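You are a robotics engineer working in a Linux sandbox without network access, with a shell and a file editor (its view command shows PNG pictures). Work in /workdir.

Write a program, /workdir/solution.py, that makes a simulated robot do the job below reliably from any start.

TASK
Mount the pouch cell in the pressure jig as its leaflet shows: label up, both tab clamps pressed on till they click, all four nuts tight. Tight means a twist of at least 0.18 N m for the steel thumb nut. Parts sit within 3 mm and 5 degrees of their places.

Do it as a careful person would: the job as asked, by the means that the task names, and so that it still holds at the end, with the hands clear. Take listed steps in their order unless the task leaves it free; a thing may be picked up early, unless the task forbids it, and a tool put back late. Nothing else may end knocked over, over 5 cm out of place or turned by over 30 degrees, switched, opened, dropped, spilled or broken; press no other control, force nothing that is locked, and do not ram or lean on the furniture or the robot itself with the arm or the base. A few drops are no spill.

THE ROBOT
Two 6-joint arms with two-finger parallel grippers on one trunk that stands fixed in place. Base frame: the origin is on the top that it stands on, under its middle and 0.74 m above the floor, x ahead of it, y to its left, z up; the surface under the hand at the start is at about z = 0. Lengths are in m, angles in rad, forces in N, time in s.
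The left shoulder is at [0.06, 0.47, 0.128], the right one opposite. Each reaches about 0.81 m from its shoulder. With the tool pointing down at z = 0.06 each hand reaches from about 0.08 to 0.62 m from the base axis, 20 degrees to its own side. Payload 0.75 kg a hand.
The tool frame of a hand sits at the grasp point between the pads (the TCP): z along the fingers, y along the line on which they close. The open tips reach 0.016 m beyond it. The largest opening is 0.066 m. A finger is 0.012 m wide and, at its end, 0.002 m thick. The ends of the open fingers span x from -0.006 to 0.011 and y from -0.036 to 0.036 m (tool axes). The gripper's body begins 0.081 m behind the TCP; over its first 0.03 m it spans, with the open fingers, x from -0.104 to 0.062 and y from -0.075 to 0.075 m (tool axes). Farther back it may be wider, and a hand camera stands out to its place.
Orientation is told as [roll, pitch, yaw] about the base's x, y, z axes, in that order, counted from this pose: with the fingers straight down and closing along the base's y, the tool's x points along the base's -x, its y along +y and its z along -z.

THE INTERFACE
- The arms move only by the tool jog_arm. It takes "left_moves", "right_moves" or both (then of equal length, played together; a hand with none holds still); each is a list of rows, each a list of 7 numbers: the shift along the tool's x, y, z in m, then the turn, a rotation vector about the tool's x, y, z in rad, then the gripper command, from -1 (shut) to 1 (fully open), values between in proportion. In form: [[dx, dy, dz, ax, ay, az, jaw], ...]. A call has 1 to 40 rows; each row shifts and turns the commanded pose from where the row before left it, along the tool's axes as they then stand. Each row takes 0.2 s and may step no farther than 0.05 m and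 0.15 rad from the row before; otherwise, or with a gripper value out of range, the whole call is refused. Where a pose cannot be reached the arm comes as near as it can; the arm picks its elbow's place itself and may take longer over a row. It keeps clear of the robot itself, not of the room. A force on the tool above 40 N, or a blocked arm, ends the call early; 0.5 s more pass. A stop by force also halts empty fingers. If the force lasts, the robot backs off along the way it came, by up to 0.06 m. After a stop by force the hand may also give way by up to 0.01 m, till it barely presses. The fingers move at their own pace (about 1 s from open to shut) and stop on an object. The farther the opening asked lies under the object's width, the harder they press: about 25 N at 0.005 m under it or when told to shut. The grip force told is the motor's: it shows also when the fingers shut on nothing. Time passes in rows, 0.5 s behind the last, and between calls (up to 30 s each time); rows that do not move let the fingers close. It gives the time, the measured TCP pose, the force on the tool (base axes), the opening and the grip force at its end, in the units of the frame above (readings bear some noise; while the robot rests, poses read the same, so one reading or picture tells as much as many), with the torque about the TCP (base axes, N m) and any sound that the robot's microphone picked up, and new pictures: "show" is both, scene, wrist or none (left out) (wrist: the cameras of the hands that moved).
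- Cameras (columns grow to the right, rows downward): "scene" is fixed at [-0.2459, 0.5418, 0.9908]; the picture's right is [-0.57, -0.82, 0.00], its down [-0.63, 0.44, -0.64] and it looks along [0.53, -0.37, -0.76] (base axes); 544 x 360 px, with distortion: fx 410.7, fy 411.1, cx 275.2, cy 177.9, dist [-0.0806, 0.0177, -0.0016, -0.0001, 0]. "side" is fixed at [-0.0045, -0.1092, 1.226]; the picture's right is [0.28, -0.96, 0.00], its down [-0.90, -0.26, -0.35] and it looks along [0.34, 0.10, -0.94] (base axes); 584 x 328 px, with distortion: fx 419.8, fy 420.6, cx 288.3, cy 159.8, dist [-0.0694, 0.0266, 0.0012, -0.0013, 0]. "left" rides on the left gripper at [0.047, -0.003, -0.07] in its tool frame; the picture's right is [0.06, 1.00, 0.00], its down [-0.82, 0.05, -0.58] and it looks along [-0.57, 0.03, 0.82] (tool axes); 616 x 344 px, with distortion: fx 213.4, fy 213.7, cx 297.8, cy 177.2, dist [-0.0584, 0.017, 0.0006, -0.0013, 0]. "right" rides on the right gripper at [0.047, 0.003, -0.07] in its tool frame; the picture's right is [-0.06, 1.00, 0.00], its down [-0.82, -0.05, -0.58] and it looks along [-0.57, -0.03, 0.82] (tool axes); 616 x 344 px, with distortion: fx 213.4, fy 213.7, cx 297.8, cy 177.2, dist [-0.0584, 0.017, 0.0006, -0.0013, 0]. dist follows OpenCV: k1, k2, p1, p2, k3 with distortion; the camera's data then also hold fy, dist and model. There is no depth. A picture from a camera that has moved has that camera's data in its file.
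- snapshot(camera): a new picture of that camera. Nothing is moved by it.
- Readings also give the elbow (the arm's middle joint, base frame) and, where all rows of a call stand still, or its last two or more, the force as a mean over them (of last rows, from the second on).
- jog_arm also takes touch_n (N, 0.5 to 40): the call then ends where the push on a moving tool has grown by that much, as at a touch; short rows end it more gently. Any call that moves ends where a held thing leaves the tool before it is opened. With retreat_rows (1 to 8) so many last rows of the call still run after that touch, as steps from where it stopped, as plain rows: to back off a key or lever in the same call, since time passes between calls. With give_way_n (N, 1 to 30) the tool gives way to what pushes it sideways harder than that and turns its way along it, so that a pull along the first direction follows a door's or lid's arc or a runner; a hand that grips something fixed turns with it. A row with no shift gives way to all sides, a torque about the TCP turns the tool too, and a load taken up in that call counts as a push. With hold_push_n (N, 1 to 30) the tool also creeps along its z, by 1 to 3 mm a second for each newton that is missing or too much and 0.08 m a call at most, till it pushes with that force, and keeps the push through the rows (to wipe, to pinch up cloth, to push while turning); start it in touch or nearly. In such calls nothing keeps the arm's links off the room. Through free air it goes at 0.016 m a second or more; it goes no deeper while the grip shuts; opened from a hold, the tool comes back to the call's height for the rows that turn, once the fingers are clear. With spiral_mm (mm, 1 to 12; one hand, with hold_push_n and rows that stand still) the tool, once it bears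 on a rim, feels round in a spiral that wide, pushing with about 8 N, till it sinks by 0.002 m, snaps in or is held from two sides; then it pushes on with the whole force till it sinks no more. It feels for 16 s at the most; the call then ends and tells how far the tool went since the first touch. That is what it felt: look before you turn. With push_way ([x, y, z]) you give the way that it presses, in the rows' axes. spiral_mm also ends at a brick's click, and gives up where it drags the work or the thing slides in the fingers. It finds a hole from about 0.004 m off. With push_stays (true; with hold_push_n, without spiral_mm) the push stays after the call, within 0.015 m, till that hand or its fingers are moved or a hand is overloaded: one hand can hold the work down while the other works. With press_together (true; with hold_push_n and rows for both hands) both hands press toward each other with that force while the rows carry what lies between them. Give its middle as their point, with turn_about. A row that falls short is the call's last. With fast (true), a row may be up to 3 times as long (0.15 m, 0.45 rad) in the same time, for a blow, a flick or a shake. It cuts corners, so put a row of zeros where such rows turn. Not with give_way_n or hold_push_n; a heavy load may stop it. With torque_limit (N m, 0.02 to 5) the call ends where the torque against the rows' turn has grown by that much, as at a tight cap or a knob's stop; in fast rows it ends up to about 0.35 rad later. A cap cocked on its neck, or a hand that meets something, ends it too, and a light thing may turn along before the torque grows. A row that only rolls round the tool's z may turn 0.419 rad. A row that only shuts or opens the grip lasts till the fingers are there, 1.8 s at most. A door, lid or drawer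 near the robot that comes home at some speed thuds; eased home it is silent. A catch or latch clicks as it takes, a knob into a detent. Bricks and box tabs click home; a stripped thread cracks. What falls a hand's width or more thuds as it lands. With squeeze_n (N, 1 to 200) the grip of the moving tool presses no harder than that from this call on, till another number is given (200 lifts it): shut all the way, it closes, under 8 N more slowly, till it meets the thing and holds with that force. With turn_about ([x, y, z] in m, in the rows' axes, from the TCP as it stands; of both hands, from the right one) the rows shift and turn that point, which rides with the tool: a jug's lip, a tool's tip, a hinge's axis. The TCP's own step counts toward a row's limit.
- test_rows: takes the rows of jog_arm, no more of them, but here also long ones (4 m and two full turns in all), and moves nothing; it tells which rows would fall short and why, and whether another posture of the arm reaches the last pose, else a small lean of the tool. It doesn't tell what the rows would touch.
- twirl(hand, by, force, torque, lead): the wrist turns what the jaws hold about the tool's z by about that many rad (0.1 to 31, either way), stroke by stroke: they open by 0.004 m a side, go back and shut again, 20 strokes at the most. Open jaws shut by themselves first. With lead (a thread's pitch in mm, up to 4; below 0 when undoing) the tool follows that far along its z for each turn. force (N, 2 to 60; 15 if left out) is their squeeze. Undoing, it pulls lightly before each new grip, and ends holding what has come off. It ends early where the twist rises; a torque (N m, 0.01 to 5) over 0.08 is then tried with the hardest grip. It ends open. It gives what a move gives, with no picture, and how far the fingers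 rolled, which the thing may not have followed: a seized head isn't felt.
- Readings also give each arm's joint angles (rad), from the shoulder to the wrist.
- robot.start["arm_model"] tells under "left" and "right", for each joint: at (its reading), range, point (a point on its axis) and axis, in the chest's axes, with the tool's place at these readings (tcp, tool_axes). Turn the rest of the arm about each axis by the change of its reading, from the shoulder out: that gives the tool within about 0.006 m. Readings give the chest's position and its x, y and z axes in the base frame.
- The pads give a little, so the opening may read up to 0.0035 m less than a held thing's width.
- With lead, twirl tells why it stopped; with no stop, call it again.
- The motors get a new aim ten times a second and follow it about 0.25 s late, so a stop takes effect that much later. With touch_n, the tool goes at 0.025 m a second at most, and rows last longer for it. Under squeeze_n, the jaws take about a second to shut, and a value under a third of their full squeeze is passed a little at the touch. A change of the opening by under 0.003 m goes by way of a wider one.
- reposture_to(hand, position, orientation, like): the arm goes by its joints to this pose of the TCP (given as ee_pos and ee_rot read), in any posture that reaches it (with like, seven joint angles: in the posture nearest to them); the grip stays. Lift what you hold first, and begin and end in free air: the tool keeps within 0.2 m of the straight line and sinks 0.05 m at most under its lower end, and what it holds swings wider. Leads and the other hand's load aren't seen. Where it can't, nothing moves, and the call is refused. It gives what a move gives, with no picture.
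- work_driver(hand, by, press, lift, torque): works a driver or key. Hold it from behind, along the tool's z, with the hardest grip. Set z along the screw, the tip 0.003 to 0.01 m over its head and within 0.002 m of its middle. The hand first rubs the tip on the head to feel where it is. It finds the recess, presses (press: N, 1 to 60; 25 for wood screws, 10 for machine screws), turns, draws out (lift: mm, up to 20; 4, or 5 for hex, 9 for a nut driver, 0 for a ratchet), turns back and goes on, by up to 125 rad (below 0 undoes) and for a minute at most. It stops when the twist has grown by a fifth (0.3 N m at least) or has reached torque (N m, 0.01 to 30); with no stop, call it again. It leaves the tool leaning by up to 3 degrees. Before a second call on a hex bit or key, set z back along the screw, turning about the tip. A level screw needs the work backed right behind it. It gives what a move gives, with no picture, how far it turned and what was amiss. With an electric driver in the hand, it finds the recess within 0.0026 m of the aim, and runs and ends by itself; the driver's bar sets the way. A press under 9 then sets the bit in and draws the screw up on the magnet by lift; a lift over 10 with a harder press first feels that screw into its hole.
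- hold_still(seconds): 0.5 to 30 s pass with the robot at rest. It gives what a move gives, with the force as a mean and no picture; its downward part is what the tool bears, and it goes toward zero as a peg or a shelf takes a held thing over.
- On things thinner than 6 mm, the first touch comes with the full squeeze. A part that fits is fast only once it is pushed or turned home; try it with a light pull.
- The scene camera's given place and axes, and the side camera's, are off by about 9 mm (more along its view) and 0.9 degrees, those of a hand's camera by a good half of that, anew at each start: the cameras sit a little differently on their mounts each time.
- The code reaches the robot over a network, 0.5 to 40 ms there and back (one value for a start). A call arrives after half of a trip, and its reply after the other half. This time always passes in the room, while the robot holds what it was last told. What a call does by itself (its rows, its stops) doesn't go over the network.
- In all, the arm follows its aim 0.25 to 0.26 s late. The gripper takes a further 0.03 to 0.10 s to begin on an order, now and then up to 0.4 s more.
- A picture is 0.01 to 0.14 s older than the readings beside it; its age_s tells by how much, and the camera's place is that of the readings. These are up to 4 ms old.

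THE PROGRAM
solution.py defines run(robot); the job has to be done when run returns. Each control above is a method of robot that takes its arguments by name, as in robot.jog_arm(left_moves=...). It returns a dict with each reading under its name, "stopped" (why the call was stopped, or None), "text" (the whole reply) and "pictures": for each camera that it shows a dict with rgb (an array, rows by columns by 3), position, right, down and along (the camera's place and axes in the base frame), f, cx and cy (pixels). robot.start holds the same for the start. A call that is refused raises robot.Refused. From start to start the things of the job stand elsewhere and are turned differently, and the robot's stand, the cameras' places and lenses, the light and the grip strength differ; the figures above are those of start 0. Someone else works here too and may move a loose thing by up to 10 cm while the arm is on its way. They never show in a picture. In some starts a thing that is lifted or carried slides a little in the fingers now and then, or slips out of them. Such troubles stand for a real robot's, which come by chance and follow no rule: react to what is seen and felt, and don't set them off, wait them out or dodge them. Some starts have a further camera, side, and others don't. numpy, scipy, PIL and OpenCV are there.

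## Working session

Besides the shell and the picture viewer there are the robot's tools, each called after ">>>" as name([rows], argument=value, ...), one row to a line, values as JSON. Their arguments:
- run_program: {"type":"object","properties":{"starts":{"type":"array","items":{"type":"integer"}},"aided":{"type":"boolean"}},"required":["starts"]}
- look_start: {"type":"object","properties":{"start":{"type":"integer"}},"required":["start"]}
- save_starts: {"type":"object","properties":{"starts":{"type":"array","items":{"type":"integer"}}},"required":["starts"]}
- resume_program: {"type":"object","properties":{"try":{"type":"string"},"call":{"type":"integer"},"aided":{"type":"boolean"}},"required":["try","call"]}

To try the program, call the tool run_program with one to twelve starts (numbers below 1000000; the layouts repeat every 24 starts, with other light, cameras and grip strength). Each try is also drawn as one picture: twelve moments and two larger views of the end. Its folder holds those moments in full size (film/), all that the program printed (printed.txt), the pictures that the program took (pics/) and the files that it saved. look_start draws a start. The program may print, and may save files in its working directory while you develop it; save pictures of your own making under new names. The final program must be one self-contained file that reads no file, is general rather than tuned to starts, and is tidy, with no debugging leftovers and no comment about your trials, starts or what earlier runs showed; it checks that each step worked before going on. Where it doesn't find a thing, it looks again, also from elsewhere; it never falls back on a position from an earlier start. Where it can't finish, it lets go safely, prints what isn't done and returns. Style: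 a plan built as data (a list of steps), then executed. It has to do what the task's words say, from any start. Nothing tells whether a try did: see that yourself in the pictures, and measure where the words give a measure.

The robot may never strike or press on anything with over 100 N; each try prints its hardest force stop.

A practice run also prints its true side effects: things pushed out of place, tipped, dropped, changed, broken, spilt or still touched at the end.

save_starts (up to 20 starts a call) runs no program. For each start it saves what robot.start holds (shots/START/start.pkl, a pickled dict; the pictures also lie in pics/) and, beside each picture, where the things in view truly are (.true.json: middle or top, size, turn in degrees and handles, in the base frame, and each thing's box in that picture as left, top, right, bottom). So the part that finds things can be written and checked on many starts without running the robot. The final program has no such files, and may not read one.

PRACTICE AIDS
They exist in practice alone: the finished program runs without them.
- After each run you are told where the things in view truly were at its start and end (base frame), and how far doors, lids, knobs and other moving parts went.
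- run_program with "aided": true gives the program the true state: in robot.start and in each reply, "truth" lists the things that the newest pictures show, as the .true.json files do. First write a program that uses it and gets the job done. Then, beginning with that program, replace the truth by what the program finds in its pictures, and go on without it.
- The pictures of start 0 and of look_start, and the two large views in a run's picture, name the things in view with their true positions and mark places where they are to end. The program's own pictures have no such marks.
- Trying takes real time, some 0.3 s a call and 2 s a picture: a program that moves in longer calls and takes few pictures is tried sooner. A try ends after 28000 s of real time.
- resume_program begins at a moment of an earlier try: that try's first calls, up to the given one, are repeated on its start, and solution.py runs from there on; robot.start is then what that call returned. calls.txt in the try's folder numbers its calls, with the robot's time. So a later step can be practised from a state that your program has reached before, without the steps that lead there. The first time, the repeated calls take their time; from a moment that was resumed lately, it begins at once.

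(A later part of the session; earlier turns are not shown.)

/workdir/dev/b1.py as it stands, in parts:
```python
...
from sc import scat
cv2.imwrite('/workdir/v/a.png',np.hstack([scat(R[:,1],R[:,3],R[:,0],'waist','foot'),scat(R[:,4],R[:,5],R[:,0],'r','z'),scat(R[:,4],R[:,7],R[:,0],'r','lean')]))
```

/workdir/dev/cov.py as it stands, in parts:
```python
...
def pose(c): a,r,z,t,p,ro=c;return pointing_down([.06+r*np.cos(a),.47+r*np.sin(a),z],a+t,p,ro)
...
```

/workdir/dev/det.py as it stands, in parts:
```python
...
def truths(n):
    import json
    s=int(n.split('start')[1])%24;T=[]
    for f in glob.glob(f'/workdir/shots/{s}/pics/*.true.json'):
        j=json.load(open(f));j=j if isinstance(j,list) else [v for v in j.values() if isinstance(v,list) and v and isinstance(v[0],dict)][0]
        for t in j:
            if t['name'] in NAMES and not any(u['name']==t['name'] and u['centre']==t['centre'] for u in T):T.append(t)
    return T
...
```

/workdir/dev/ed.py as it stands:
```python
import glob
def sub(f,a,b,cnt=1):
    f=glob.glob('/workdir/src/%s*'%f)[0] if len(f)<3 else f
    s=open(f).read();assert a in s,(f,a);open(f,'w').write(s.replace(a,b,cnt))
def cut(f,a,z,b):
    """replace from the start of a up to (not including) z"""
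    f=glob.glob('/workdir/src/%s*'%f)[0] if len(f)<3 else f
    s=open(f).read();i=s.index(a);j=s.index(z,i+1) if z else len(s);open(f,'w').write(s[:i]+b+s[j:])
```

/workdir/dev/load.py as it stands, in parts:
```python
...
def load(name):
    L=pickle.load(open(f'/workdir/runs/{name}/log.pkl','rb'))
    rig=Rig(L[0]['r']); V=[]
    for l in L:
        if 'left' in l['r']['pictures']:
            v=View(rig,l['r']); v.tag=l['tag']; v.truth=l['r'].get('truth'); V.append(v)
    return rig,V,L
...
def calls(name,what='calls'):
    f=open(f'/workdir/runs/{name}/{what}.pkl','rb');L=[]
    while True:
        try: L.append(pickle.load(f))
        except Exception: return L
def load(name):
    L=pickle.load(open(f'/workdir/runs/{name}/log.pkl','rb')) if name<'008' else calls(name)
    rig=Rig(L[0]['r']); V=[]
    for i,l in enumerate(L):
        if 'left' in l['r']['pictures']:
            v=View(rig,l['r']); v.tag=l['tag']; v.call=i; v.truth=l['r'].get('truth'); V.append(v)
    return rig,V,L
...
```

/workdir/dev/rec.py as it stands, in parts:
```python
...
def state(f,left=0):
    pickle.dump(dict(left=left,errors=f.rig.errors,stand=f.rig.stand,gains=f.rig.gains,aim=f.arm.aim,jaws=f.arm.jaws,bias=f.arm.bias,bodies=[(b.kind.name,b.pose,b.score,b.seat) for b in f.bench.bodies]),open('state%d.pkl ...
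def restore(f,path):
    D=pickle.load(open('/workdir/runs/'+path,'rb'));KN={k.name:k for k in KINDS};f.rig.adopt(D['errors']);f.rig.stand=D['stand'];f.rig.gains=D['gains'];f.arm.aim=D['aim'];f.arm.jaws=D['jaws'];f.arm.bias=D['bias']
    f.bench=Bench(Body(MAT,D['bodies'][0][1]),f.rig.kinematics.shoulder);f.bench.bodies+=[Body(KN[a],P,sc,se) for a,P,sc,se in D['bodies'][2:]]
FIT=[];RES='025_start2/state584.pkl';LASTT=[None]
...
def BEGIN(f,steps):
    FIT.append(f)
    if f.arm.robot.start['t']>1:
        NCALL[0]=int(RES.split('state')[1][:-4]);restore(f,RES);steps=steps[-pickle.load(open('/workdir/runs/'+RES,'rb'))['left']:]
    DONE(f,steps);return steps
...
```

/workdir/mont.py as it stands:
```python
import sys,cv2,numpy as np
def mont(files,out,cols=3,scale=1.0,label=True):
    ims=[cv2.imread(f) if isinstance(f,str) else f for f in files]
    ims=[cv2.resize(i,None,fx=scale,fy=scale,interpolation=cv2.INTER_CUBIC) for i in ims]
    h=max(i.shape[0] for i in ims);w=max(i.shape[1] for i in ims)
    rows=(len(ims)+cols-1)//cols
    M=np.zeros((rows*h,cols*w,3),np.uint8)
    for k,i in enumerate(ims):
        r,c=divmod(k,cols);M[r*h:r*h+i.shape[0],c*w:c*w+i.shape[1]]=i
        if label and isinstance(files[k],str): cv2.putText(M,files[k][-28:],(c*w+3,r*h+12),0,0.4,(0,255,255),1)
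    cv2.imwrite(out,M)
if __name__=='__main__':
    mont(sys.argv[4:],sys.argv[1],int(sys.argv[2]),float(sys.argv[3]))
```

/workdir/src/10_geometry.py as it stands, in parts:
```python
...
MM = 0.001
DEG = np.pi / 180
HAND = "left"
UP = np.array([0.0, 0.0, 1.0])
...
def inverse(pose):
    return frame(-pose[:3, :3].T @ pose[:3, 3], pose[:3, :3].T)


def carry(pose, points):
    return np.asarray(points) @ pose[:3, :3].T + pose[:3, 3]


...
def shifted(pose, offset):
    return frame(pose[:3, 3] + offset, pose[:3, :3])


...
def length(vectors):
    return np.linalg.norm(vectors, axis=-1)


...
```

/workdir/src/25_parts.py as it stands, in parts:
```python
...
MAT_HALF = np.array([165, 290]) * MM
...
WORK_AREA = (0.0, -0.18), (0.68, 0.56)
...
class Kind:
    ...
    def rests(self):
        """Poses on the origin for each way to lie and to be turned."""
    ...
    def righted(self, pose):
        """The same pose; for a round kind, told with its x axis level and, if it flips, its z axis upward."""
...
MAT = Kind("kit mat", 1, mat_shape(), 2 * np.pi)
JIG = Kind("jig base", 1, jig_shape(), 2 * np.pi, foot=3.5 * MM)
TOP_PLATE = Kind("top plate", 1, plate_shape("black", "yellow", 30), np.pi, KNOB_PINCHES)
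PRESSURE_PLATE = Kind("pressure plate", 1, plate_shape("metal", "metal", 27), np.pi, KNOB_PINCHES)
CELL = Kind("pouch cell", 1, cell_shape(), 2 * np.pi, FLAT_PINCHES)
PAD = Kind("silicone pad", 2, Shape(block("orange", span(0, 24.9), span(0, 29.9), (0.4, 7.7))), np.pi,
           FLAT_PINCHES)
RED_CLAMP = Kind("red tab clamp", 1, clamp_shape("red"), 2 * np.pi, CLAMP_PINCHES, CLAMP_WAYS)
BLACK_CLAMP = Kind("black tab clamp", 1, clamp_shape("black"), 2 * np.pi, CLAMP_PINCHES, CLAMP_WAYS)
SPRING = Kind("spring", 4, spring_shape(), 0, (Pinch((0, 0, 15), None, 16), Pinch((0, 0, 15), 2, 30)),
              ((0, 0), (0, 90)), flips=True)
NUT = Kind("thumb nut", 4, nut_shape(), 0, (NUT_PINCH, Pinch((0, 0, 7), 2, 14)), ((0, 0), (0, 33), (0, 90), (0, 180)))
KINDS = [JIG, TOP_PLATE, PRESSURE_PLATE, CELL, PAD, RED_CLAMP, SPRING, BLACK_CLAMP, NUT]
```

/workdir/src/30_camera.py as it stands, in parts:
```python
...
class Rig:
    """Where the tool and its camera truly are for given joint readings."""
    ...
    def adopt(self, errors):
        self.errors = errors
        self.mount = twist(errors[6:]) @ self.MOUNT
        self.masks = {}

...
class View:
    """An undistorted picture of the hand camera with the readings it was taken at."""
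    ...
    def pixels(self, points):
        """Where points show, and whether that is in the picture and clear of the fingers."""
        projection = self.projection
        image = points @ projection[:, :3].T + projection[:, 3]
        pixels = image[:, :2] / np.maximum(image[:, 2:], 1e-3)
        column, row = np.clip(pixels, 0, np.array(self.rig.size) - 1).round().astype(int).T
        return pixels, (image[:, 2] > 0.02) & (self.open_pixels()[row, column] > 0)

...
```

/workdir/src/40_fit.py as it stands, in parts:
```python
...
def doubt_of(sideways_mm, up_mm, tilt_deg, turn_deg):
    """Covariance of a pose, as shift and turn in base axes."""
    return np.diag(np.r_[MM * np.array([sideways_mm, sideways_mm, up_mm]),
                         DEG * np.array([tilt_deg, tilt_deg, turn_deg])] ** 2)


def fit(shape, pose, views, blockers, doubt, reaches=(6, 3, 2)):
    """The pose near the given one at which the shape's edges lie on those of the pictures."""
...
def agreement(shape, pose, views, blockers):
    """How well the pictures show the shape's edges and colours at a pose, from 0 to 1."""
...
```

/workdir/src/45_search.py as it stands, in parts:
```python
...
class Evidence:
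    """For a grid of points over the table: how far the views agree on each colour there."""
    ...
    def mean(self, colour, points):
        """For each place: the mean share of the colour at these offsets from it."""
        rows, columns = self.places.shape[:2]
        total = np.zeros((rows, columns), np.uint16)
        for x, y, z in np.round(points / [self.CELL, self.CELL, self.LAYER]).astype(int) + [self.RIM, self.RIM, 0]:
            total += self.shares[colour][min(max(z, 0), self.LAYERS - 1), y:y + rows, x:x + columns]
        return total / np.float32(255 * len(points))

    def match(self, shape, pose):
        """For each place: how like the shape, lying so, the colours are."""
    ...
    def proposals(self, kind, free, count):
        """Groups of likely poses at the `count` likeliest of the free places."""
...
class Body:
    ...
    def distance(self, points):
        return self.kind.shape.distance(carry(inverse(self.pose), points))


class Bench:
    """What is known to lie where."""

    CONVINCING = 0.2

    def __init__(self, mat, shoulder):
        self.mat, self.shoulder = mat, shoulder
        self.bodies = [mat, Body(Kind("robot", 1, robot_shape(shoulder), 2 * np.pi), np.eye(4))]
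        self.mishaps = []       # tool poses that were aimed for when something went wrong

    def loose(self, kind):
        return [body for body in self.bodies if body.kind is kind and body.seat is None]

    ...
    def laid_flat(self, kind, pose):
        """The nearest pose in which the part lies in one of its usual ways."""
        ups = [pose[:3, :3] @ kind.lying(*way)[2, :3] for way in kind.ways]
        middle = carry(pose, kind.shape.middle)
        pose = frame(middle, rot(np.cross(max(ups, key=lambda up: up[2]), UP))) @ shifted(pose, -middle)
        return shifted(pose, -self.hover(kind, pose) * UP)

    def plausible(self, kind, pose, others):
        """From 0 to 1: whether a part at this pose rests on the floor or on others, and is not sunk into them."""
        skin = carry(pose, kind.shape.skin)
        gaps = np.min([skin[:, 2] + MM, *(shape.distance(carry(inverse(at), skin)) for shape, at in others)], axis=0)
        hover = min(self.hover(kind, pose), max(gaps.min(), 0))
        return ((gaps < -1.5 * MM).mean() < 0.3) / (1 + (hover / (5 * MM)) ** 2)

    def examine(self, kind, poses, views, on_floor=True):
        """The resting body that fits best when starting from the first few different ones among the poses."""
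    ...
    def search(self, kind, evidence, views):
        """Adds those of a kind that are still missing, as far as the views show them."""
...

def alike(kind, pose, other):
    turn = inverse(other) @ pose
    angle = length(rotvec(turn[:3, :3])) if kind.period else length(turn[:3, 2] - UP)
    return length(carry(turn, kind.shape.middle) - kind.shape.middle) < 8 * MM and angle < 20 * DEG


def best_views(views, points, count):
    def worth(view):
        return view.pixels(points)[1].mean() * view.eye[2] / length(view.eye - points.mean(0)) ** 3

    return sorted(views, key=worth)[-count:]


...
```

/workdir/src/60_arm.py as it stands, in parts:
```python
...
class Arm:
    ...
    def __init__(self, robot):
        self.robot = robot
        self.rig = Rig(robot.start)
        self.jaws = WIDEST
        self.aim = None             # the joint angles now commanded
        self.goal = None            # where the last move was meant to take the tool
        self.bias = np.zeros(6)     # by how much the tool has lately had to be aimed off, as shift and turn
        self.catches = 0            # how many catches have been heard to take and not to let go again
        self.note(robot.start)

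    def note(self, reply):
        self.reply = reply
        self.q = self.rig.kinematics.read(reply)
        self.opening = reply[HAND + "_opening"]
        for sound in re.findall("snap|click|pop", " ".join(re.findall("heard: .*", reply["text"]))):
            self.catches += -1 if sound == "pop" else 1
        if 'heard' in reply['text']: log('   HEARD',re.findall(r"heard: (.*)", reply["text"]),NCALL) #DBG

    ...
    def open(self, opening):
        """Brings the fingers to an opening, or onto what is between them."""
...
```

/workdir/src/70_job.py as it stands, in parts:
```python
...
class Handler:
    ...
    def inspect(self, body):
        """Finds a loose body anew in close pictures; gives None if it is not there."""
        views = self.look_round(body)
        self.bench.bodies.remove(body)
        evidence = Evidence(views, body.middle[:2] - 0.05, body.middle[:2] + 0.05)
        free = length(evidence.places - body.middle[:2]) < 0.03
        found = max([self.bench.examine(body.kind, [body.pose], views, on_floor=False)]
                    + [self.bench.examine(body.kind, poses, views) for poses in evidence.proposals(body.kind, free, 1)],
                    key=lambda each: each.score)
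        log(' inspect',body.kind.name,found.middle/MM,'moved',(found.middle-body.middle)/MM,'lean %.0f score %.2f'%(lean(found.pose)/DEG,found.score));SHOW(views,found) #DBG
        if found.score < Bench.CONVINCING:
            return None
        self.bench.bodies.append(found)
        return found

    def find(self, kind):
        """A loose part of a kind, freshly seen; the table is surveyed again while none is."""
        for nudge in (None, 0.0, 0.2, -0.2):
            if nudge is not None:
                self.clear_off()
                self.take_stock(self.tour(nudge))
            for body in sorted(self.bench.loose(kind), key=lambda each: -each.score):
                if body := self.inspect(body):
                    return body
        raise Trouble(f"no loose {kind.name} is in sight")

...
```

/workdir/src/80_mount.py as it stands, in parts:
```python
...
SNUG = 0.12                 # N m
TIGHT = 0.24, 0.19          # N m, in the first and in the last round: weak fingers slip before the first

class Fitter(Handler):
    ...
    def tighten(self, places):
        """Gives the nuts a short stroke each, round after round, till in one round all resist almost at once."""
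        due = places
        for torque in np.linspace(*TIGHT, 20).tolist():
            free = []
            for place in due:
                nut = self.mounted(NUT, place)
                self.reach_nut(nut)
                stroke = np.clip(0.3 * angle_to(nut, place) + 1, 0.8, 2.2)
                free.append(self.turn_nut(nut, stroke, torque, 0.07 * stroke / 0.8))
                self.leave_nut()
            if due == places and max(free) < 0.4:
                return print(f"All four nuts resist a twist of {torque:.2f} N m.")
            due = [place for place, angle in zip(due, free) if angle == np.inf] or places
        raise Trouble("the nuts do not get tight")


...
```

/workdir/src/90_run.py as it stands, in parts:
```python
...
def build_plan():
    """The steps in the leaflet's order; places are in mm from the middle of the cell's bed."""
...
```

```bash
cd /workdir && cat > dev/e1.py <<'E'
from ed import *
sub('80','''TIGHT = 0.24, 0.19          # N m, in the first and in the last round: weak fingers slip before the first''','''TIGHT = 0.19, 0.25          # N m: the least that passes, and what is aimed for if the fingers have the strength
GRIP_LEVER = 0.0102         # the twist at which the fingers slip on a nut, for each newton of their squeeze''')
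sub('80','np.linspace(*TIGHT, 20).tolist()','np.linspace(np.clip(GRIP_LEVER * self.arm.strength, *TIGHT), TIGHT[0], 20).tolist()')
sub('60','''        self.catches = 0 ''','''        self.strength = 0.0         # the hardest that the fingers have squeezed
        self.catches = 0 ''')
sub('60','''        for sound in re''','''        self.strength = max(self.strength, reply[HAND + "_gripper_force"])
        for sound in re''')
sub('rec.py','dict(left=left,','dict(left=left,total=len(build_plan()),catches=f.arm.catches,strength=f.arm.strength,')
sub('rec.py',"f.arm.bias=D['bias']","f.arm.bias=D['bias'];f.arm.catches=D.get('catches',CATCH);f.arm.strength=D.get('strength',25)")
sub('rec.py',"steps=steps[-pickle.load(open('/workdir/runs/'+RES,'rb'))['left']:]","D=pickle.load(open('/workdir/runs/'+RES,'rb'));steps=steps[min(D.get('total',24)-D['left'],len(steps)-1):]")
sub('rec.py','FIT=[];','CATCH=2;FIT=[];')
E
cd dev && python e1.py && cd .. && cat > dev/off.py <<'E'
from load import *
import load as _l
KN={k.name:k for k in KINDS+[MAT]}
_l.log=print;_l.SHOW=lambda *a:None;_l.NCALL=[0]
NAMES={'jig base':(JIG,(0,-22.5,33.5)),'silicone pad':(PAD,(0,0,4)),'pouch cell':(CELL,(0,-18,5)),'pressure plate':(PRESSURE_PLATE,(0,0,13.5)),'black top plate':(TOP_PLATE,(0,0,15)),'blue spring':(SPRING,(0,0,15)),'steel thumb nut':(NUT,(0,0,7)),'red tab clamp':(RED_CLAMP,(0,0,4.5)),'black tab clamp':(BLACK_CLAMP,(0,0,4.5))}
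def scene(n,call):
    """rig, bench (last state before call), calls"""
    c=max(c for f in glob.glob(f'/workdir/runs/{n}/state*.pkl') if (c:=int(f.split('state')[1][:-4]))<=call)
    D=pickle.load(open(f'/workdir/runs/{n}/state{c}.pkl','rb'));L=calls(n);rig=Rig(L[0]['r']);rig.adopt(D['errors']);rig.stand=D['stand'];rig.gains=D['gains']
    B=Bench(Body(MAT,D['bodies'][0][1]),rig.kinematics.shoulder);B.bodies+=[Body(KN[a],P,sc,se) for a,P,sc,se in D['bodies'][2:]];return rig,B,L
def views(rig,L,a,b):
    V=[]
    for i in range(a,min(b+1,len(L))):
        if L[i]['name']=='snapshot': v=View(rig,L[i]['r']);v.call=i;v.truth=L[i]['r'].get('truth');V.append(v)
    return V
def desc(b): return '%s %s up %s s%.2f'%(b.kind.name,b.middle/MM,np.round(b.pose[2,:3],2).tolist(),b.score)
def tr(v,key): return [(t['centre'],t['yaw'],t['tilt']) for t in v.truth or [] if key in t['name']]
E
./lg 031_start63 'press on the black' 'TROUBLE.*limit' | head -30; ./lg 031_start70 'screw on nut 4' 'no loose' | grep -v '^[a-su-z]'| head -30; ./lg 031_start52 'press on the black' 'TROUBLE' | grep 'inspect\|plan\|black tab clamp \[' | head; ./lg 031_start61 . TROUBLE | grep 'jig\|VERIFY'
```

```text
== press on the black clamp [163] 249.8 21:59
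 inspect black tab clamp [ 295.5 -110.6   12.3] moved [ 1.  -1.6  1. ] lean 19 score 0.22
 plan None (8.8, 43)
  confirm [-1.1  1.8 -0. ] 0.09
TROUBLE press on the black clamp the black tab clamp is no longer where it was [171] ['clip_on', 'bring', 'fetch', 'take', 'confirm']
  jig [ 0.3 -0.   0. ] [-0.   0.  -0.2] 0.40 0.40 0.40
 inspect black tab clamp [ 295.2 -109.2   13.5] moved [ 0.9 -0.4  1.2] lean 23 score 0.32
 plan None (9.4, 45)
  confirm [-0.6  0.8  0. ] 0.56
  confirm [-0.3 -1.6  0. ] 0.43
   settle 3 [-1.3  1.5  1.4] bias [ -3.7   1.4 -10. ]
  closed 25.6 21.2N
  hold [-0.2  1.6 -2.4] [  2.  -21.1  -1.8] 0.48/0.36 n20 open 25.6 [199]
   STOP [200] stopped in row 20 (left hand): the force on the tool passed its limit at 41 N (the readings are from after the stop); the commanded pose is now the measured one
TROUBLE press on the black clamp the arm did not get through: stopped in row 20 (left hand): the force on the tool passed its limit at 41 N (the readings are from after the stop); the commanded pose is now the measured o
== screw on nut 4 [739] 1221.6 22:20
 inspect thumb nut [620.  309.5  13.1] moved [ 10.2 -25.7   0.9] lean 88 score 0.24
 plan None (3.4, 47)
  confirm [2.  0.7 0.1] 0.03
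TROUBLE screw on nut 4 the thumb nut is no longer where it was [747] ['screw_on', 'bring', 'fetch', 'take', 'confirm']
  jig [0.2 0.2 0. ] [ 0. -0.  0.] 0.41 0.41 0.41
 inspect thumb nut [640.1 286.4  11.8] moved [ 18.2 -23.8  -1.3] lean 85 score 0.19
top plate []
thumb nut []
top plate []
 inspect thumb nut [668.7 448.   12.4] moved [ 2.7  1.2 -2.1] lean 35 score 0.16
top plate []
thumb nut []
TROUBLE screw on nut 4 no loose thumb nut is in sight [879] ['screw_on', 'bring', 'fetch', 'find']
TROUBLE screw on nut 4 no loose thumb nut is in sight [1016] ['screw_on', 'bring', 'fetch', 'find']
  jig [ 0.1 -0.  -0. ] [ 0.  -0.   0.1] 0.42 0.42 0.42
top plate []
thumb nut []
top plate []
 inspect thumb nut [668.4 356.6   8.9] moved [ -1.9 -11.6  -2.1] lean 2 score 0.15
top plate []
 inspect thumb nut [639.  189.4  11.7] moved [ 0.7 -2.9  1.1] lean 43 score 0.16
TROUBLE screw on nut 4 no loose thumb nut is in sight [1148] ['screw_on', 'bring', 'fetch', 'find']
TROUBLE screw on nut 4 no loose thumb nut is in sight [1287] ['screw_on', 'bring', 'fetch', 'find']
  jig [-0. -0. -0.] [ 0.  -0.   0.1] 0.42 0.42 0.42
 inspect black tab clamp [508.8 -95.9   9.2] moved [-0.5  5.7 -1.8] lean 0 score 0.20
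 plan None (13.5, 45)
 inspect black tab clamp [120.4 105.3   9.9] moved [ 0.5 -6.  -2.6] lean 88 score 0.46
 plan None (0.2, 7)
 inspect black tab clamp [116.  111.5  10. ] moved [0.4 0.9 0. ] lean 88 score 0.46
 plan None (0.1, 5)
 inspect black tab clamp [116.3 110.8  10.3] moved [ 0.3 -0.   0.5] lean 88 score 0.46
 plan None (0.1, 5)
 inspect black tab clamp [116.  110.6   9.5] moved [ 0.2 -0.1 -1.1] lean 90 score 0.47
TROUBLE press on the black clamp there is no way to grip the black tab clamp [247] ['clip_on', 'bring', 'fetch']
  jig [ 0.1 -0.  -0. ] [-0. -0. -0.] 0.52 0.52 0.52
  jig [-0.4  0.   0. ] [0.  0.  0.2] 0.45 0.45 0.45
 VERIFY 1 [-0.3  0.3 -1.9] [-1.2  0.4 -0.3] 0.54 [64]
  jig [ 0.4  0.3 -0. ] [-0.  -0.  -0.2] 0.40 0.40 0.40
  jig [-0.  -0.4  0. ] [-0.  -0.  -0.1] 0.34 0.34 0.34
 VERIFY 1 [ 0.4 -0.  -3.7] [-0.5 -1.7  0.1] 0.48 [94]
  jig [-0.2  0.2 -0. ] [ 0.  -0.   0.1] 0.33 0.33 0.33
 VERIFY 3 [ 0.1 -0.9 -1.8] [-2.1  3.1  0.2] 0.41 [100]
  jig [ 0.4  0.1 -0. ] [-0. -0. -0.] 0.40 0.40 0.40
 VERIFY 1 [ 0.9 -0.4 -3. ] [-0.2 -1.8  0. ] 0.46 [107]
  jig [-0.4 -0.1  0. ] [-0. -0. -0.] 0.32 0.32 0.32
 VERIFY 3 [ 0.5 -1.  -1.3] [-2.   2.8  0.3] 0.38 [113]
  jig [ 0.   0.1 -0. ] [-0. -0.  0.] 0.31 0.31 0.31
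  jig [ 0.2 -0.1 -0. ] [0.  0.  0.2] 0.38 0.38 0.38
 VERIFY 1 [1.  0.5 0.4] [ 5.3 -1.1  0. ] 0.42 [125]
  jig [-0.1  0.1 -0. ] [-0. -0. -0.] 0.33 0.33 0.33
 VERIFY 3 [ 0.3 -1.  -0.5] [-1.7  2.8  0.4] 0.44 [131]
  jig [ 1.1 -0.2 -0. ] [-0.  -0.  -0.3] 0.32 0.32 0.32
  jig [ 0.  -0.1  0. ] [0.  0.  0.1] 0.32 0.32 0.32
  jig [ 1.  -0.1 -0. ] [-0.  -0.  -0.2] 0.31 0.31 0.31
  jig [ 0.   0.1 -0. ] [0.  0.  0.1] 0.31 0.31 0.31
```

```bash
cd /workdir && head -12 runs/031_start70/log.txt | cut -c1-260 | tail -3; cat > dev/o1.py <<'E'
from off import *
ims=[]
for n,a,b,key,near in (('031_start70',0,37,'nut',(.55,-.077)),('031_start70',757,800,'nut',(.55,-.077)),('031_start52',0,37,'black tab',None),('031_start52',117,163,'black tab',None),('031_start63',0,37,'black tab',None),('031_start63',163,190,'black tab',None)):
    rig,B,L=scene(n,max(a,37));V=views(rig,L,a,b)
    T=[t for v in V for t in tr(v,key) if near is None or length(np.array(t[0][:2])-near)<.03];print(n,T[0]);c=np.array(T[0][0])
    for v in best_views(V,c[None],6):
        p=v.pixels(c[None])[0][0];im=cv2.resize(cv2.getRectSubPix(v.rgb[:,:,::-1],(72,72),tuple(p)),(240,240),interpolation=cv2.INTER_CUBIC);cv2.putText(im,str(v.call),(2,12),0,.4,(0,255,255));ims.append(im)
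mont(ims,'/workdir/v/a.png',6)
E
python dev/o1.py
```

```text
thumb nut [(array([403.6, 120. ]), 0.76), (array([427.6, -51.4]), 0.73), (array([496.2, -70.1]), 0.67), (array([609.8, 335.2]), 0.21)]
== lay in the lower pad [37] 34.7 21:58
 inspect silicone pad [185.6 343.4   7.9] moved [ 0.2 -0.1  0.1] lean 5 score 0.65
031_start70 ([0.549, -0.077, 0.01], -128.0, 25)
031_start70 ([0.55, -0.077, 0.01], -128.0, 24)
031_start52 ([0.507, -0.099, 0.014], 154.0, 90)
031_start52 ([0.507, -0.099, 0.014], 154.0, 90)
031_start63 ([0.294, -0.101, 0.014], -156.0, 90)
031_start63 ([0.294, -0.101, 0.014], -156.0, 90)
```

View /workdir/v/a.png

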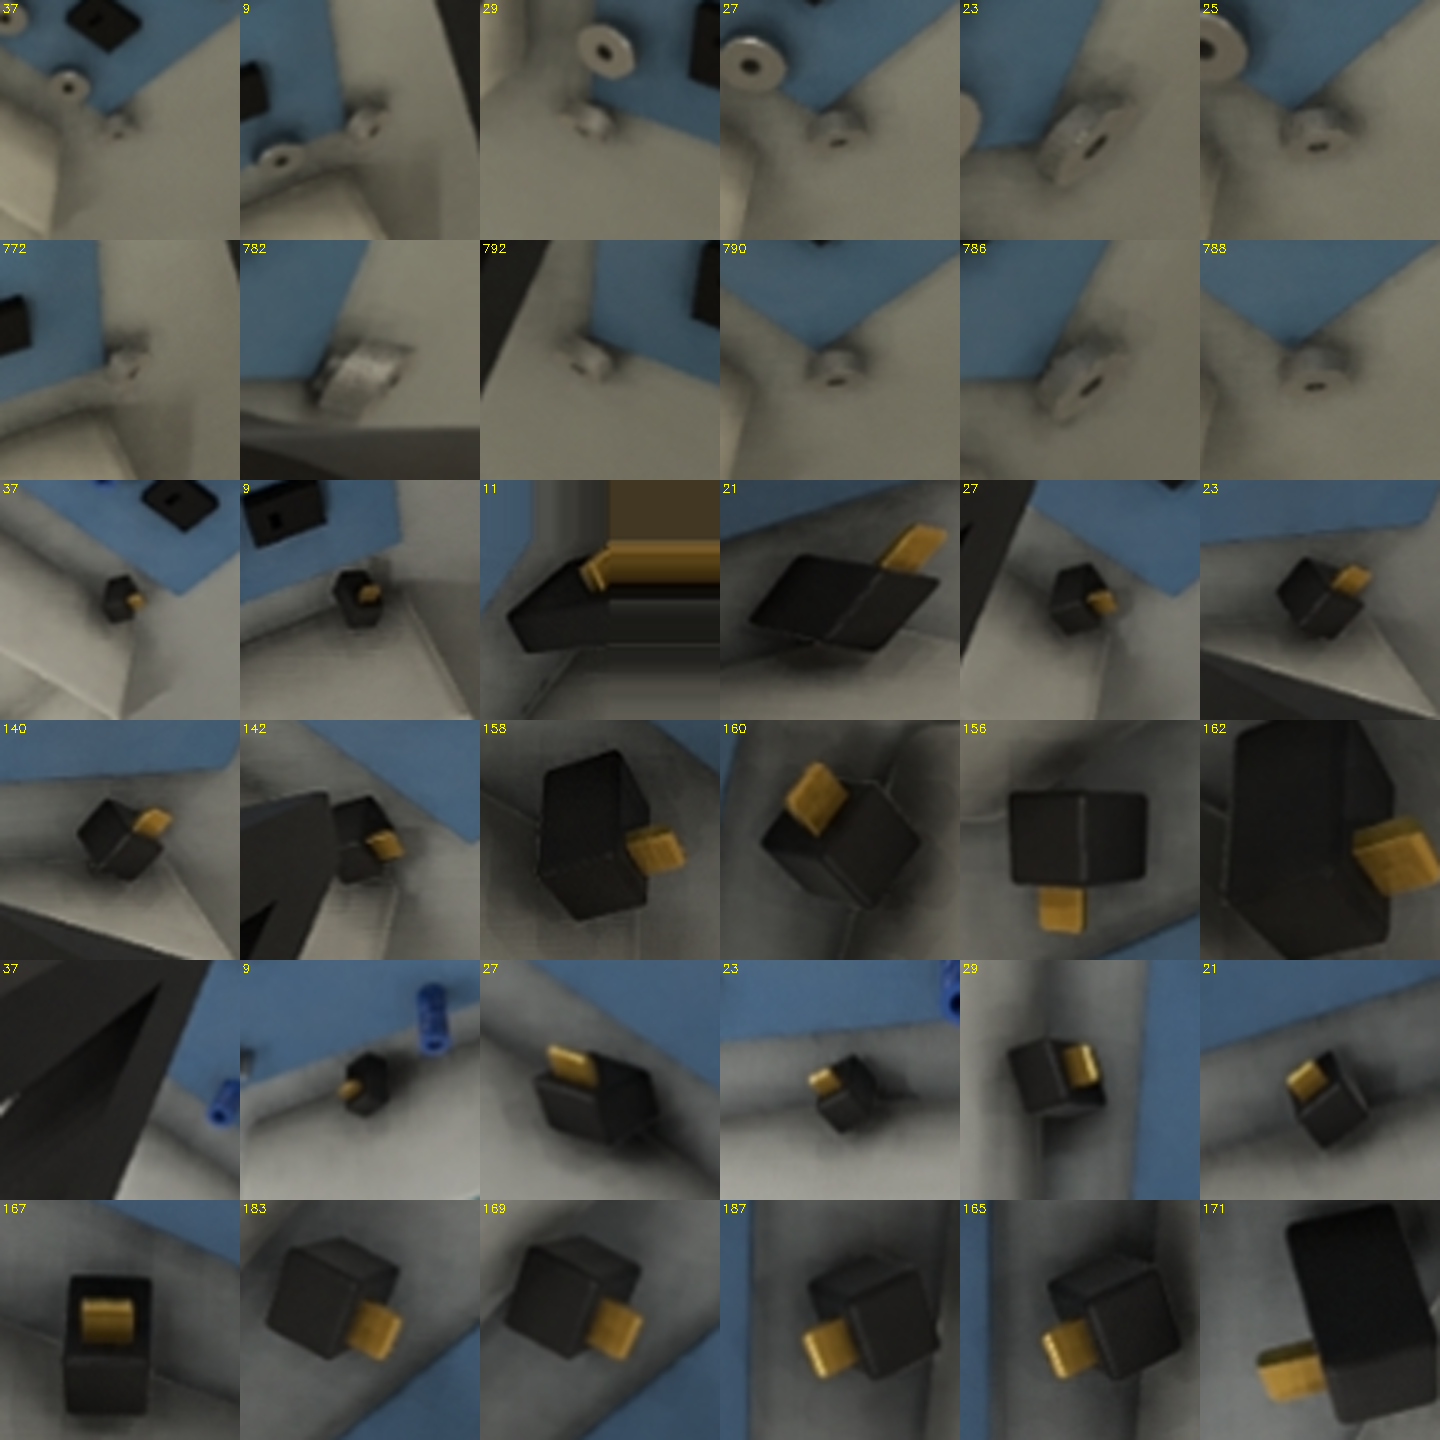

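```bash
cd /workdir && cat > dev/o2.py <<'E'
from off import *
for n,a,b,kind in (('031_start70',0,37,NUT),('031_start70',763,800,NUT),('031_start52',0,37,BLACK_CLAMP),('031_start63',0,37,BLACK_CLAMP)):
    rig,B,L=scene(n,max(a,37));V=views(rig,L,a,b);B.bodies=[x for x in B.bodies if x not in B.loose(kind)]
    E=Evidence(V,*WORK_AREA);t=time.time();B.search(kind,E,V);print(n,'%.1fs'%(time.time()-t),'mat',B.mat.middle/MM)
    for x in B.last: print('  ',desc(x))
for n,a,b,c in (('031_start52',155,161,(.507,-.099)),('031_start63',164,169,(.295,-.108)),('031_start63',183,187,(.295,-.108))):
    rig,B,L=scene(n,a);V=views(rig,L,a,b);kind=BLACK_CLAMP;B.bodies=[x for x in B.bodies if x not in B.loose(kind)];c=np.array(c)
    E=Evidence(V,c-.05,c+.05);P=E.proposals(kind,length(E.places-c)<.03,1)[0];t=time.time()
    R=[B.examine(kind,[p],V) for p in P];print(n,len(V),len(P),'%.1fs'%(time.time()-t))
    for i in np.argsort([-r.score for r in R])[:5]: print('  ',i,desc(R[i]))
E
python dev/o2.py
```

```text
031_start70 3.0s mat [381.1 206.4   3. ]
   thumb nut [403.6 120.   14.9] up [0.0, -0.0, 1.0] s0.76
   thumb nut [427.6 -51.4  14.7] up [0.0, -0.01, 1.0] s0.73
   thumb nut [496.2 -70.1  14.9] up [0.0, -0.06, 1.0] s0.67
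   thumb nut [599.1 298.1  12.1] up [0.0, -0.54, 0.84] s0.18
   thumb nut [609.8 335.2  12.2] up [0.0, -0.73, 0.68] s0.21
   thumb nut [207.8 406.1   9.6] up [0.0, -0.34, -0.94] s0.09
031_start70 1.3s mat [381.1 206.4   3. ]
   thumb nut [609.4 139.6  10.1] up [0.0, -0.65, 0.76] s0.15
   thumb nut [615.1 170.8   8.8] up [0.0, -0.32, -0.95] s0.22
   thumb nut [650.2 469.4  13.6] up [0.0, -0.99, -0.13] s0.14
031_start52 2.3s mat [375.  212.9   3. ]
   black tab clamp [508.8 -96.4   8.9] up [0.0, -0.0, -1.0] s0.20
   black tab clamp [667.9 262.5   9. ] up [0.0, -0.0, -1.0] s0.08
   black tab clamp [664.6 129.1  17.1] up [-0.05, -1.0, -0.09] s0.09
031_start63 2.1s mat [377.6 205.6   3. ]
   black tab clamp [ 294.5 -109.    11.3] up [-0.02, 0.26, -0.97] s0.25
   black tab clamp [665.2 143.2  14.2] up [-0.0, -0.42, 0.91] s0.05
   black tab clamp [668.2 290.8  14.2] up [-0.0, -0.42, 0.91] s0.07
031_start52 3 134 4.5s
   39 black tab clamp [506.7 -99.3  13.4] up [-0.0, -1.0, 0.0] s0.48
   44 black tab clamp [506.7 -99.3  13.4] up [-0.0, -1.0, 0.0] s0.48
   43 black tab clamp [506.7 -99.3  13.4] up [-0.0, -1.0, 0.0] s0.48
   42 black tab clamp [506.7 -99.3  13.4] up [-0.0, -1.0, 0.0] s0.48
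   40 black tab clamp [507.3 -98.8  13.3] up [0.0, -1.0, -0.0] s0.44
031_start63 3 139 5.7s
   26 black tab clamp [ 295.1 -109.    13.2] up [-0.0, -1.0, 0.0] s0.59
   41 black tab clamp [ 295.1 -109.    13.2] up [-0.0, -1.0, 0.0] s0.59
   35 black tab clamp [ 295.1 -109.    13.2] up [-0.0, -1.0, 0.0] s0.59
   42 black tab clamp [ 295.1 -109.    13.2] up [-0.0, -1.0, 0.0] s0.58
   84 black tab clamp [ 294.9 -108.6   14.3] up [0.02, -0.43, 0.9] s0.24
031_start63 3 134 5.5s
   37 black tab clamp [ 295.2 -108.9   13.2] up [-0.0, -1.0, 0.0] s0.60
   46 black tab clamp [ 295.2 -108.9   13.2] up [-0.0, -1.0, 0.0] s0.60
   40 black tab clamp [ 295.2 -108.9   13.2] up [-0.0, -1.0, 0.0] s0.60
   47 black tab clamp [ 295.2 -108.9   13.2] up [-0.0, -1.0, 0.0] s0.59
   75 black tab clamp [ 294.9 -108.6   14.1] up [0.0, -0.42, 0.91] s0.24
```

```bash
cd /workdir && cat > dev/o3.py <<'E'
from off import *
for n,a,b,kind in (('031_start70',0,37,NUT),('031_start70',763,800,NUT),('031_start70',801,838,NUT)):
    rig,B,L=scene(n,max(a,37));V=views(rig,L,a,b);B.bodies=[x for x in B.bodies if x not in B.loose(kind)]
    E=Evidence(V,*WORK_AREA);free=(carry(inverse(B.mat.pose),np.dstack([E.places,0*E.places[...,0]]))[...,0]<.205).astype(np.uint8)
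    for body in B.bodies:
        for piece in body.kind.shape.pieces[body.kind is MAT:]:
            cells = (carry(body.pose, piece.points)[:, :2] - E.low) / E.CELL
            cv2.fillConvexPoly(free, cv2.convexHull(cells.round().astype(np.int32)), 0)
    print(n,len(V))
    for P in E.proposals(kind,free,14): print('  ',len(P),desc(B.examine(kind,P,best_views(V,carry(P[0],kind.shape.spots),4))))
    c=np.array([.549,-.077]);f=length(E.places-c)<.01
    print('match',np.array([100*(cv2.GaussianBlur(E.match(kind.shape,r),(0,0),.6)*f).max() for r in kind.rests()]).round())
    R=[B.examine(kind,[shifted(r,[*c,0])],best_views(V,np.array([[*c,.01]]),4)) for r in kind.rests()];print(desc(max(R,key=lambda r:r.score)))
E
python dev/o3.py; python - <<'E'
import sys;sys.path.insert(0,'dev')
from det import *
for s in range(24):
    T=truths('start%d'%s);print(s,'maxx %.3f'%max(t['centre'][0] for t in T),[(t['name'][-5:],*[round(c*1e3) for c in t['centre']],t['tilt']) for t in T if (t['tilt']>8 and 'clamp' not in t['name']) or t['tilt']>40])
E
```

```text
031_start70 18
   32 thumb nut [403.6 120.   14.9] up [0.0, -0.0, 1.0] s0.76
   38 thumb nut [427.6 -51.4  14.7] up [0.0, -0.01, 1.0] s0.73
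   50 thumb nut [496.2 -70.1  14.9] up [0.0, -0.06, 1.0] s0.67
   51 thumb nut [207.8 406.1   9.6] up [0.0, -0.34, -0.94] s0.09
   49 thumb nut [553.8 -77.1  13.2] up [0.0, -0.48, 0.88] s0.20
   37 thumb nut [179.1 473.9  11.7] up [0.0, -0.05, 1.0] s0.15
   47 thumb nut [171.8 239.6   9. ] up [0.0, -0.04, 1.0] s0.08
   31 thumb nut [178.4 425.6  13.5] up [0.0, -1.0, 0.02] s0.11
   22 thumb nut [552.8 -84.   10.9] up [0.0, -0.44, 0.9] s0.35
   37 thumb nut [183.2 114.1  12. ] up [0.0, -0.59, 0.81] s0.06
   30 thumb nut [175.3 113.3   9. ] up [0.0, -0.04, 1.0] s0.11
   27 thumb nut [177.3 496.4   9.8] up [0.0, -0.74, 0.67] s0.10
   24 thumb nut [590.8  65.7  12. ] up [0.0, -0.49, 0.87] s0.06
   10 thumb nut [155.9 240.9  10.5] up [0.0, -0.48, 0.88] s0.14
match [83. 81. 86. 86. 83. 84. 83. 82. 81. 79. 78. 76. 81. 80. 75. 79. 88. 82. 71. 72. 77. 66. 76. 72. 66. 67. 80.]
thumb nut [552.7 -83.6  11.1] up [0.0, -0.45, 0.89] s0.35
031_start70 19
   27 thumb nut [552.6 -82.7  12.4] up [0.0, -0.42, 0.91] s0.32
   17 thumb nut [553.5 -83.7  11.2] up [0.0, -0.42, 0.91] s0.34
   27 thumb nut [ 42.2 367.4  17.5] up [0.0, -0.55, 0.84] s0.10
   20 thumb nut [589.6 118.3  10.1] up [0.0, -0.6, 0.8] s0.20
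   37 thumb nut [166.7 488.1  16.6] up [0.0, -0.53, 0.85] s0.08
   51 thumb nut [ 292.5 -110.5   10.4] up [0.0, -0.58, 0.81] s0.05
   11 thumb nut [587.5 105.8  11.4] up [0.0, -0.59, 0.81] s0.19
   61 thumb nut [ 461.2 -113.     8.9] up [0.0, -0.03, 1.0] s0.06
   32 thumb nut [ 351.9 -112.3    5.2] up [0.0, -0.0, -1.0] s0.05
   27 thumb nut [ 442.5 -112.4    9.1] up [0.0, -0.17, 0.99] s0.06
   30 thumb nut [158.2 241.2   5.2] up [0.0, -0.0, -1.0] s0.11
   34 thumb nut [ 272.7 -110.6    8.7] up [0.0, -0.13, 0.99] s0.05
   20 thumb nut [ 492.6 -114.4    5.2] up [0.0, -0.0, -1.0] s0.06
   36 thumb nut [ 508.1 -113.     5.7] up [0.0, -0.1, -1.0] s0.07
match [81. 78. 84. 84. 80. 82. 77. 76. 76. 73. 73. 73. 79. 77. 71. 75. 84. 79. 71. 69. 73. 64. 73. 69. 64. 64. 78.]
thumb nut [553.  -82.7  12.4] up [0.0, -0.39, 0.92] s0.35
031_start70 19
   55 thumb nut [551.4 -81.2  13. ] up [0.0, -0.46, 0.89] s0.33
   29 thumb nut [552.9 -83.4  11.6] up [0.0, -0.43, 0.9] s0.36
   73 thumb nut [ 475.1 -110.7    5.2] up [0.0, -0.0, -1.0] s0.05
   22 thumb nut [ 490.5 -112.8    9.4] up [0.0, -0.21, 0.98] s0.07
   44 thumb nut [ 409.5 -110.2   12.6] up [0.0, -0.5, 0.87] s0.06
   46 thumb nut [ 356.  -111.9    8.8] up [0.0, -0.0, 1.0] s0.05
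   59 thumb nut [ 319.4 -110.1   11.6] up [0.0, -0.53, 0.85] s0.06
   7 thumb nut [591.5 168.1  10.5] up [0.0, -0.6, 0.8] s0.22
   10 thumb nut [593.1 192.1  10.2] up [0.0, -0.6, 0.8] s0.23
   40 thumb nut [ 444.1 -110.4   11.6] up [0.0, -0.58, 0.81] s0.08
   3 thumb nut [ 434.2 -114.    11.8] up [0.0, -0.52, 0.86] s0.05
   58 thumb nut [ 269.6 -111.6    5.3] up [0.0, -0.0, -1.0] s0.05
   3 thumb nut [594.6 209.3   9.6] up [0.0, -0.6, 0.8] s0.20
   16 thumb nut [ 502.4 -108.6   11.8] up [0.0, -0.51, 0.86] s0.09
match [83. 79. 84. 83. 81. 81. 80. 79. 79. 75. 74. 73. 78. 79. 72. 79. 86. 81. 73. 71. 75. 70. 75. 70. 66. 66. 80.]
thumb nut [553.7 -83.6  11.2] up [0.0, -0.37, 0.93] s0.37
0 maxx 0.535 []
1 maxx 0.533 []
2 maxx 0.555 [('b nut', 205, 24, 11, 38)]
3 maxx 0.555 []
4 maxx 0.531 [('clamp', 507, -99, 14, 90), ('b nut', 204, -7, 10, 32)]
5 maxx 0.554 [('clamp', 192, 115, 14, 90)]
6 maxx 0.633 [('pring', 210, -96, 7, 90)]
7 maxx 0.491 []
8 maxx 0.557 []
9 maxx 0.563 [('pring', 563, 175, 7, 90), ('pring', 408, -95, 7, 90)]
10 maxx 0.508 [('pring', 292, -95, 7, 90)]
11 maxx 0.529 []
12 maxx 0.526 []
13 maxx 0.527 [('b nut', 308, -85, 11, 37)]
14 maxx 0.524 [('pring', 188, -2, 7, 90), ('clamp', 520, -91, 10, 90)]
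15 maxx 0.529 [('clamp', 294, -101, 14, 90)]
16 maxx 0.548 [('pring', 483, -95, 7, 90), ('clamp', 440, -83, 12, 41), ('b nut', 548, 4, 10, 26)]
17 maxx 0.475 [('pring', 360, -95, 7, 90), ('clamp', 324, -93, 10, 90)]
18 maxx 0.495 []
19 maxx 0.530 []
20 maxx 0.554 []
21 maxx 0.548 [('pring', 194, -11, 7, 90), ('clamp', 548, -62, 14, 95)]
22 maxx 0.549 [('pring', 377, -95, 7, 90), ('b nut', 549, -77, 10, 25)]
23 maxx 0.568 [('e pad', 207, 438, 10, 10), ('clamp', 568, 179, 10, 90)]
```

```bash
cd /workdir && cat > dev/e1.py <<'E'
from ed import *
cut('45','    def plausible(','def alike(','''    def trust(self, places):
        """Less than 1 behind the mat, where the leaflet stands with its pictures of the parts."""
        return np.where((places - self.mat.pose[:2, 3]) @ self.mat.pose[:2, 0] > MAT_HALF[0] + 0.03, 0.7, 1.0)

    def plausible(self, kind, pose, others):
        """From 0 to 1: whether a part at this pose rests on the floor or on others, and is not sunk into them."""
        skin = carry(pose, kind.shape.skin)
        gaps = np.min([skin[:, 2] + MM, *(shape.distance(carry(inverse(at), skin)) for shape, at in others)], axis=0)
        hover = min(self.hover(kind, pose), max(gaps.min(), 0))
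        return self.trust(pose[:2, 3]) * ((gaps < -1.5 * MM).mean() < 0.3) / (1 + (hover / (5 * MM)) ** 2)

    def examine(self, kind, poses, views, on_floor=True):
        """The resting body that fits best, starting from the first few poses or, while in doubt, from all."""
        others = self.near(poses[0][:3, 3], 0.06)
        tried, best = [], Body(kind, poses[0], -1.0)
        for pose in poses:
            pose = shifted(pose, -on_floor * self.hover(kind, pose) * UP)
            if len(tried) > 2 * len(kind.ways) and not self.FAINT < best.score < self.CERTAIN:
                break
            if any(alike(kind, pose, other) for other in tried):
                continue
            tried.append(pose)
            free = kind.righted(fit(kind.shape, pose, views, others, doubt_of(5, 2.5, 8, 12)))
            flat = fit(kind.shape, self.laid_flat(kind, free), views, others, doubt_of(3, 0.3, 0.4, 8), (3, 2))
            for fitted, credit in ((free, 0.93), (flat, 1.0)):
                score = credit * self.plausible(kind, fitted, others) * agreement(kind.shape, fitted, views, others)
                if score > best.score:
                    best = Body(kind, kind.righted(fitted), score)
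        return best

    def search(self, kind, evidence, views):
        """Adds those of a kind that are still missing, as far as the views show them."""
        missing = kind.count - sum(body.kind is kind for body in self.bodies)
        if not missing:
            return
        free = self.trust(evidence.places)
        for body in self.bodies:
            for piece in body.kind.shape.pieces[body.kind is MAT:]:
                cells = (carry(body.pose, piece.points)[:, :2] - evidence.low) / evidence.CELL
                cv2.fillConvexPoly(free, cv2.convexHull(cells.round().astype(np.int32)), 0)
        found = []
        for count, poses in enumerate(evidence.proposals(kind, free, 4 * missing + 8)):
            if count > missing and sum(body.score > self.CERTAIN for body in found) >= missing:
                break
            body = self.examine(kind, poses, best_views(views, carry(poses[0], kind.shape.spots), 4))
            same = [other for other in found if other.holds(body.middle)]
            found = [other for other in found if other not in same] + [max(body, *same, body, key=score_of)]
        self.last=found #DBG
        found = [body for body in found if body.score > self.CONVINCING
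                 and not any(other.holds(body.middle) for other in self.bodies if other.kind is not MAT)]
        self.bodies += sorted(found, key=score_of)[-missing:]


def score_of(body):
    return body.score


''')
sub('45','max(body, *same, body, key=score_of)','max([body, *same], key=score_of)')
sub('45','    CONVINCING = 0.2\n','    FAINT, CONVINCING, CERTAIN = 0.13, 0.2, 0.38     # degrees of agreement with the pictures\n')
sub('45','''

class Bench:''','''
    def holds(self, point):
        return self.distance(point[None])[0] < 2 * MM


class Bench:''')
sub('70','key=lambda each: each.score)','key=score_of)')
sub('70','key=lambda each: -each.score)','key=score_of, reverse=True)')
E
cd dev && python e1.py && cd .. && cat > dev/sv.py <<'E'
from off import *
import json
def truths(s):
    T=[]
    for f in glob.glob(f'/workdir/shots/{s%24}/pics/*.true.json'):
        j=json.load(open(f));j=j if isinstance(j,list) else [v for v in j.values() if isinstance(v,list) and v and isinstance(v[0],dict)][0]
        for t in j:
            if t['name'] in NAMES and not any(u['name']==t['name'] and u['centre']==t['centre'] for u in T):T.append(t)
    return T
def one(n):
    rig,B,L=scene(n,60);V=views(rig,L,0,37);del L;B=Bench(B.mat,rig.kinematics.shoulder);t0=time.time();E=Evidence(V,*WORK_AREA);sc=[];out=[]
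    for k in KINDS:
        B.search(k,E,V);got=B.loose(k);sc.append('%s%d:%02d/%02d'%(k.name[:3],len(got),100*min([b.score for b in got]+[.99]),100*max([b.score for b in B.last if b not in got]+[0])))
    for t in truths(int(n.split('start')[1])):
        k,o=NAMES[t['name']];d,b=min([(length(carry(b.pose,np.array(o)*MM)-t['centre']),b) for b in B.loose(k)]+[(9,None)],key=first)
        tilt=b and np.arccos(min(1,b.pose[2,2] if k.period else abs(b.pose[2,2])))/DEG;tt=t['tilt'] if k.period else min(t['tilt'],180-t['tilt'])
        if d>.012 or abs(tilt-tt)>9 or k is JIG and (tt or tilt>.5): out.append('%s(%d,%d)T%d d%.0f'%(k.name[:3],t['centre'][0]*1e3,t['centre'][1]*1e3,t['tilt'],d*1000)+(' t%.1f s%.2f'%(tilt,b.score) if d<.02 else ''))
    print(n,'%.0fs'%(time.time()-t0),*sc,'|','; '.join(out),flush=True)
if __name__=='__main__':
    import multiprocessing as mp
    with mp.Pool(3) as p: p.map(one,[os.path.basename(r) for a in sys.argv[1:] for r in sorted(glob.glob('/workdir/runs/%s*'%a))],1)
E
nproc; python dev/sv.py 031
```

```text
2
031_start52 43s jig1:57/00 top1:83/00 pre1:73/07 pou1:51/00 sil2:56/00 red1:48/00 spr4:54/05 bla1:53/12 thu4:59/06 | 
031_start54 74s jig1:44/00 top1:76/00 pre1:70/04 pou1:55/00 sil2:40/00 red1:36/04 spr4:46/00 bla1:40/01 thu4:59/13 | 
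031_start55 70s jig1:45/00 top1:80/00 pre1:75/15 pou1:55/00 sil2:46/00 red1:30/03 spr4:58/04 bla1:40/04 thu4:73/11 | 
031_start53 123s jig1:37/02 top1:73/00 pre1:70/14 pou1:48/00 sil2:38/00 red1:25/05 spr4:43/03 bla1:36/06 thu4:51/00 | 
031_start56 84s jig1:49/00 top1:76/00 pre1:76/02 pou1:44/00 sil2:46/00 red1:32/05 spr4:58/04 bla1:35/07 thu4:62/10 | jig(196,199)T3 d6 t3.1 s0.49; pou(375,460)T0 d13 t0.8 s0.44; pre(457,315)T0 d13 t0.2 s0.76; top(475,120)T0 d13 t0.3 s0.77; spr(557,-67)T0 d16 t0.1 s0.61; red(498,419)T25 d15 t23.9 s0.33; thu(506,-69)T0 d15 t0.2 s0.63
031_start57 97s jig1:43/00 top1:78/00 pre1:74/10 pou1:39/00 sil2:50/00 red1:34/04 spr4:34/26 bla1:49/02 thu4:68/10 | jig(298,210)T0 d12 t0.0 s0.44; pre(491,345)T0 d14 t0.3 s0.74; top(475,120)T0 d17 t0.1 s0.79; spr(563,175)T90 d18 t89.8 s0.35; spr(163,110)T0 d12 t0.1 s0.64; spr(537,-58)T0 d21; spr(408,-95)T90 d19 t90.0 s0.50; bla(208,-28)T9 d16 t9.4 s0.50; thu(526,20)T0 d19 t0.2 s0.68; thu(272,-72)T0 d18 t0.2 s0.73; thu(411,-5)T0 d18 t0.5 s0.73
031_start59 91s jig1:53/00 top1:70/00 pre1:72/13 pou1:33/03 sil2:37/11 red1:49/01 spr4:54/06 bla1:34/05 thu4:61/04 | 
031_start61 118s jig1:41/00 top1:69/00 pre1:66/02 pou1:55/00 sil2:40/00 red1:27/04 spr4:38/04 bla1:47/01 thu4:35/11 | jig(180,203)T2 d4 t2.4 s0.41
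031_start69 84s jig1:56/00 top1:86/00 pre1:83/02 pou1:57/00 sil2:55/00 red1:37/09 spr4:44/04 bla1:38/02 thu4:69/07 | jig(201,203)T3 d5 t2.8 s0.56
031_start63 88s jig1:45/00 top1:79/00 pre1:82/05 pou1:59/00 sil2:61/00 red1:35/03 spr4:55/04 bla1:61/10 thu4:72/00 | 
031_start71 48s jig1:39/00 top1:73/00 pre1:74/07 pou1:34/05 sil2:46/00 red1:48/00 spr4:53/06 bla1:32/05 thu4:61/06 | 
031_start70 75s jig1:50/00 top1:81/00 pre1:75/05 pou1:37/06 sil2:58/00 red1:35/04 spr4:42/02 bla1:56/07 thu4:34/17 | jig(211,185)T3 d6 t1.8 s0.50
```

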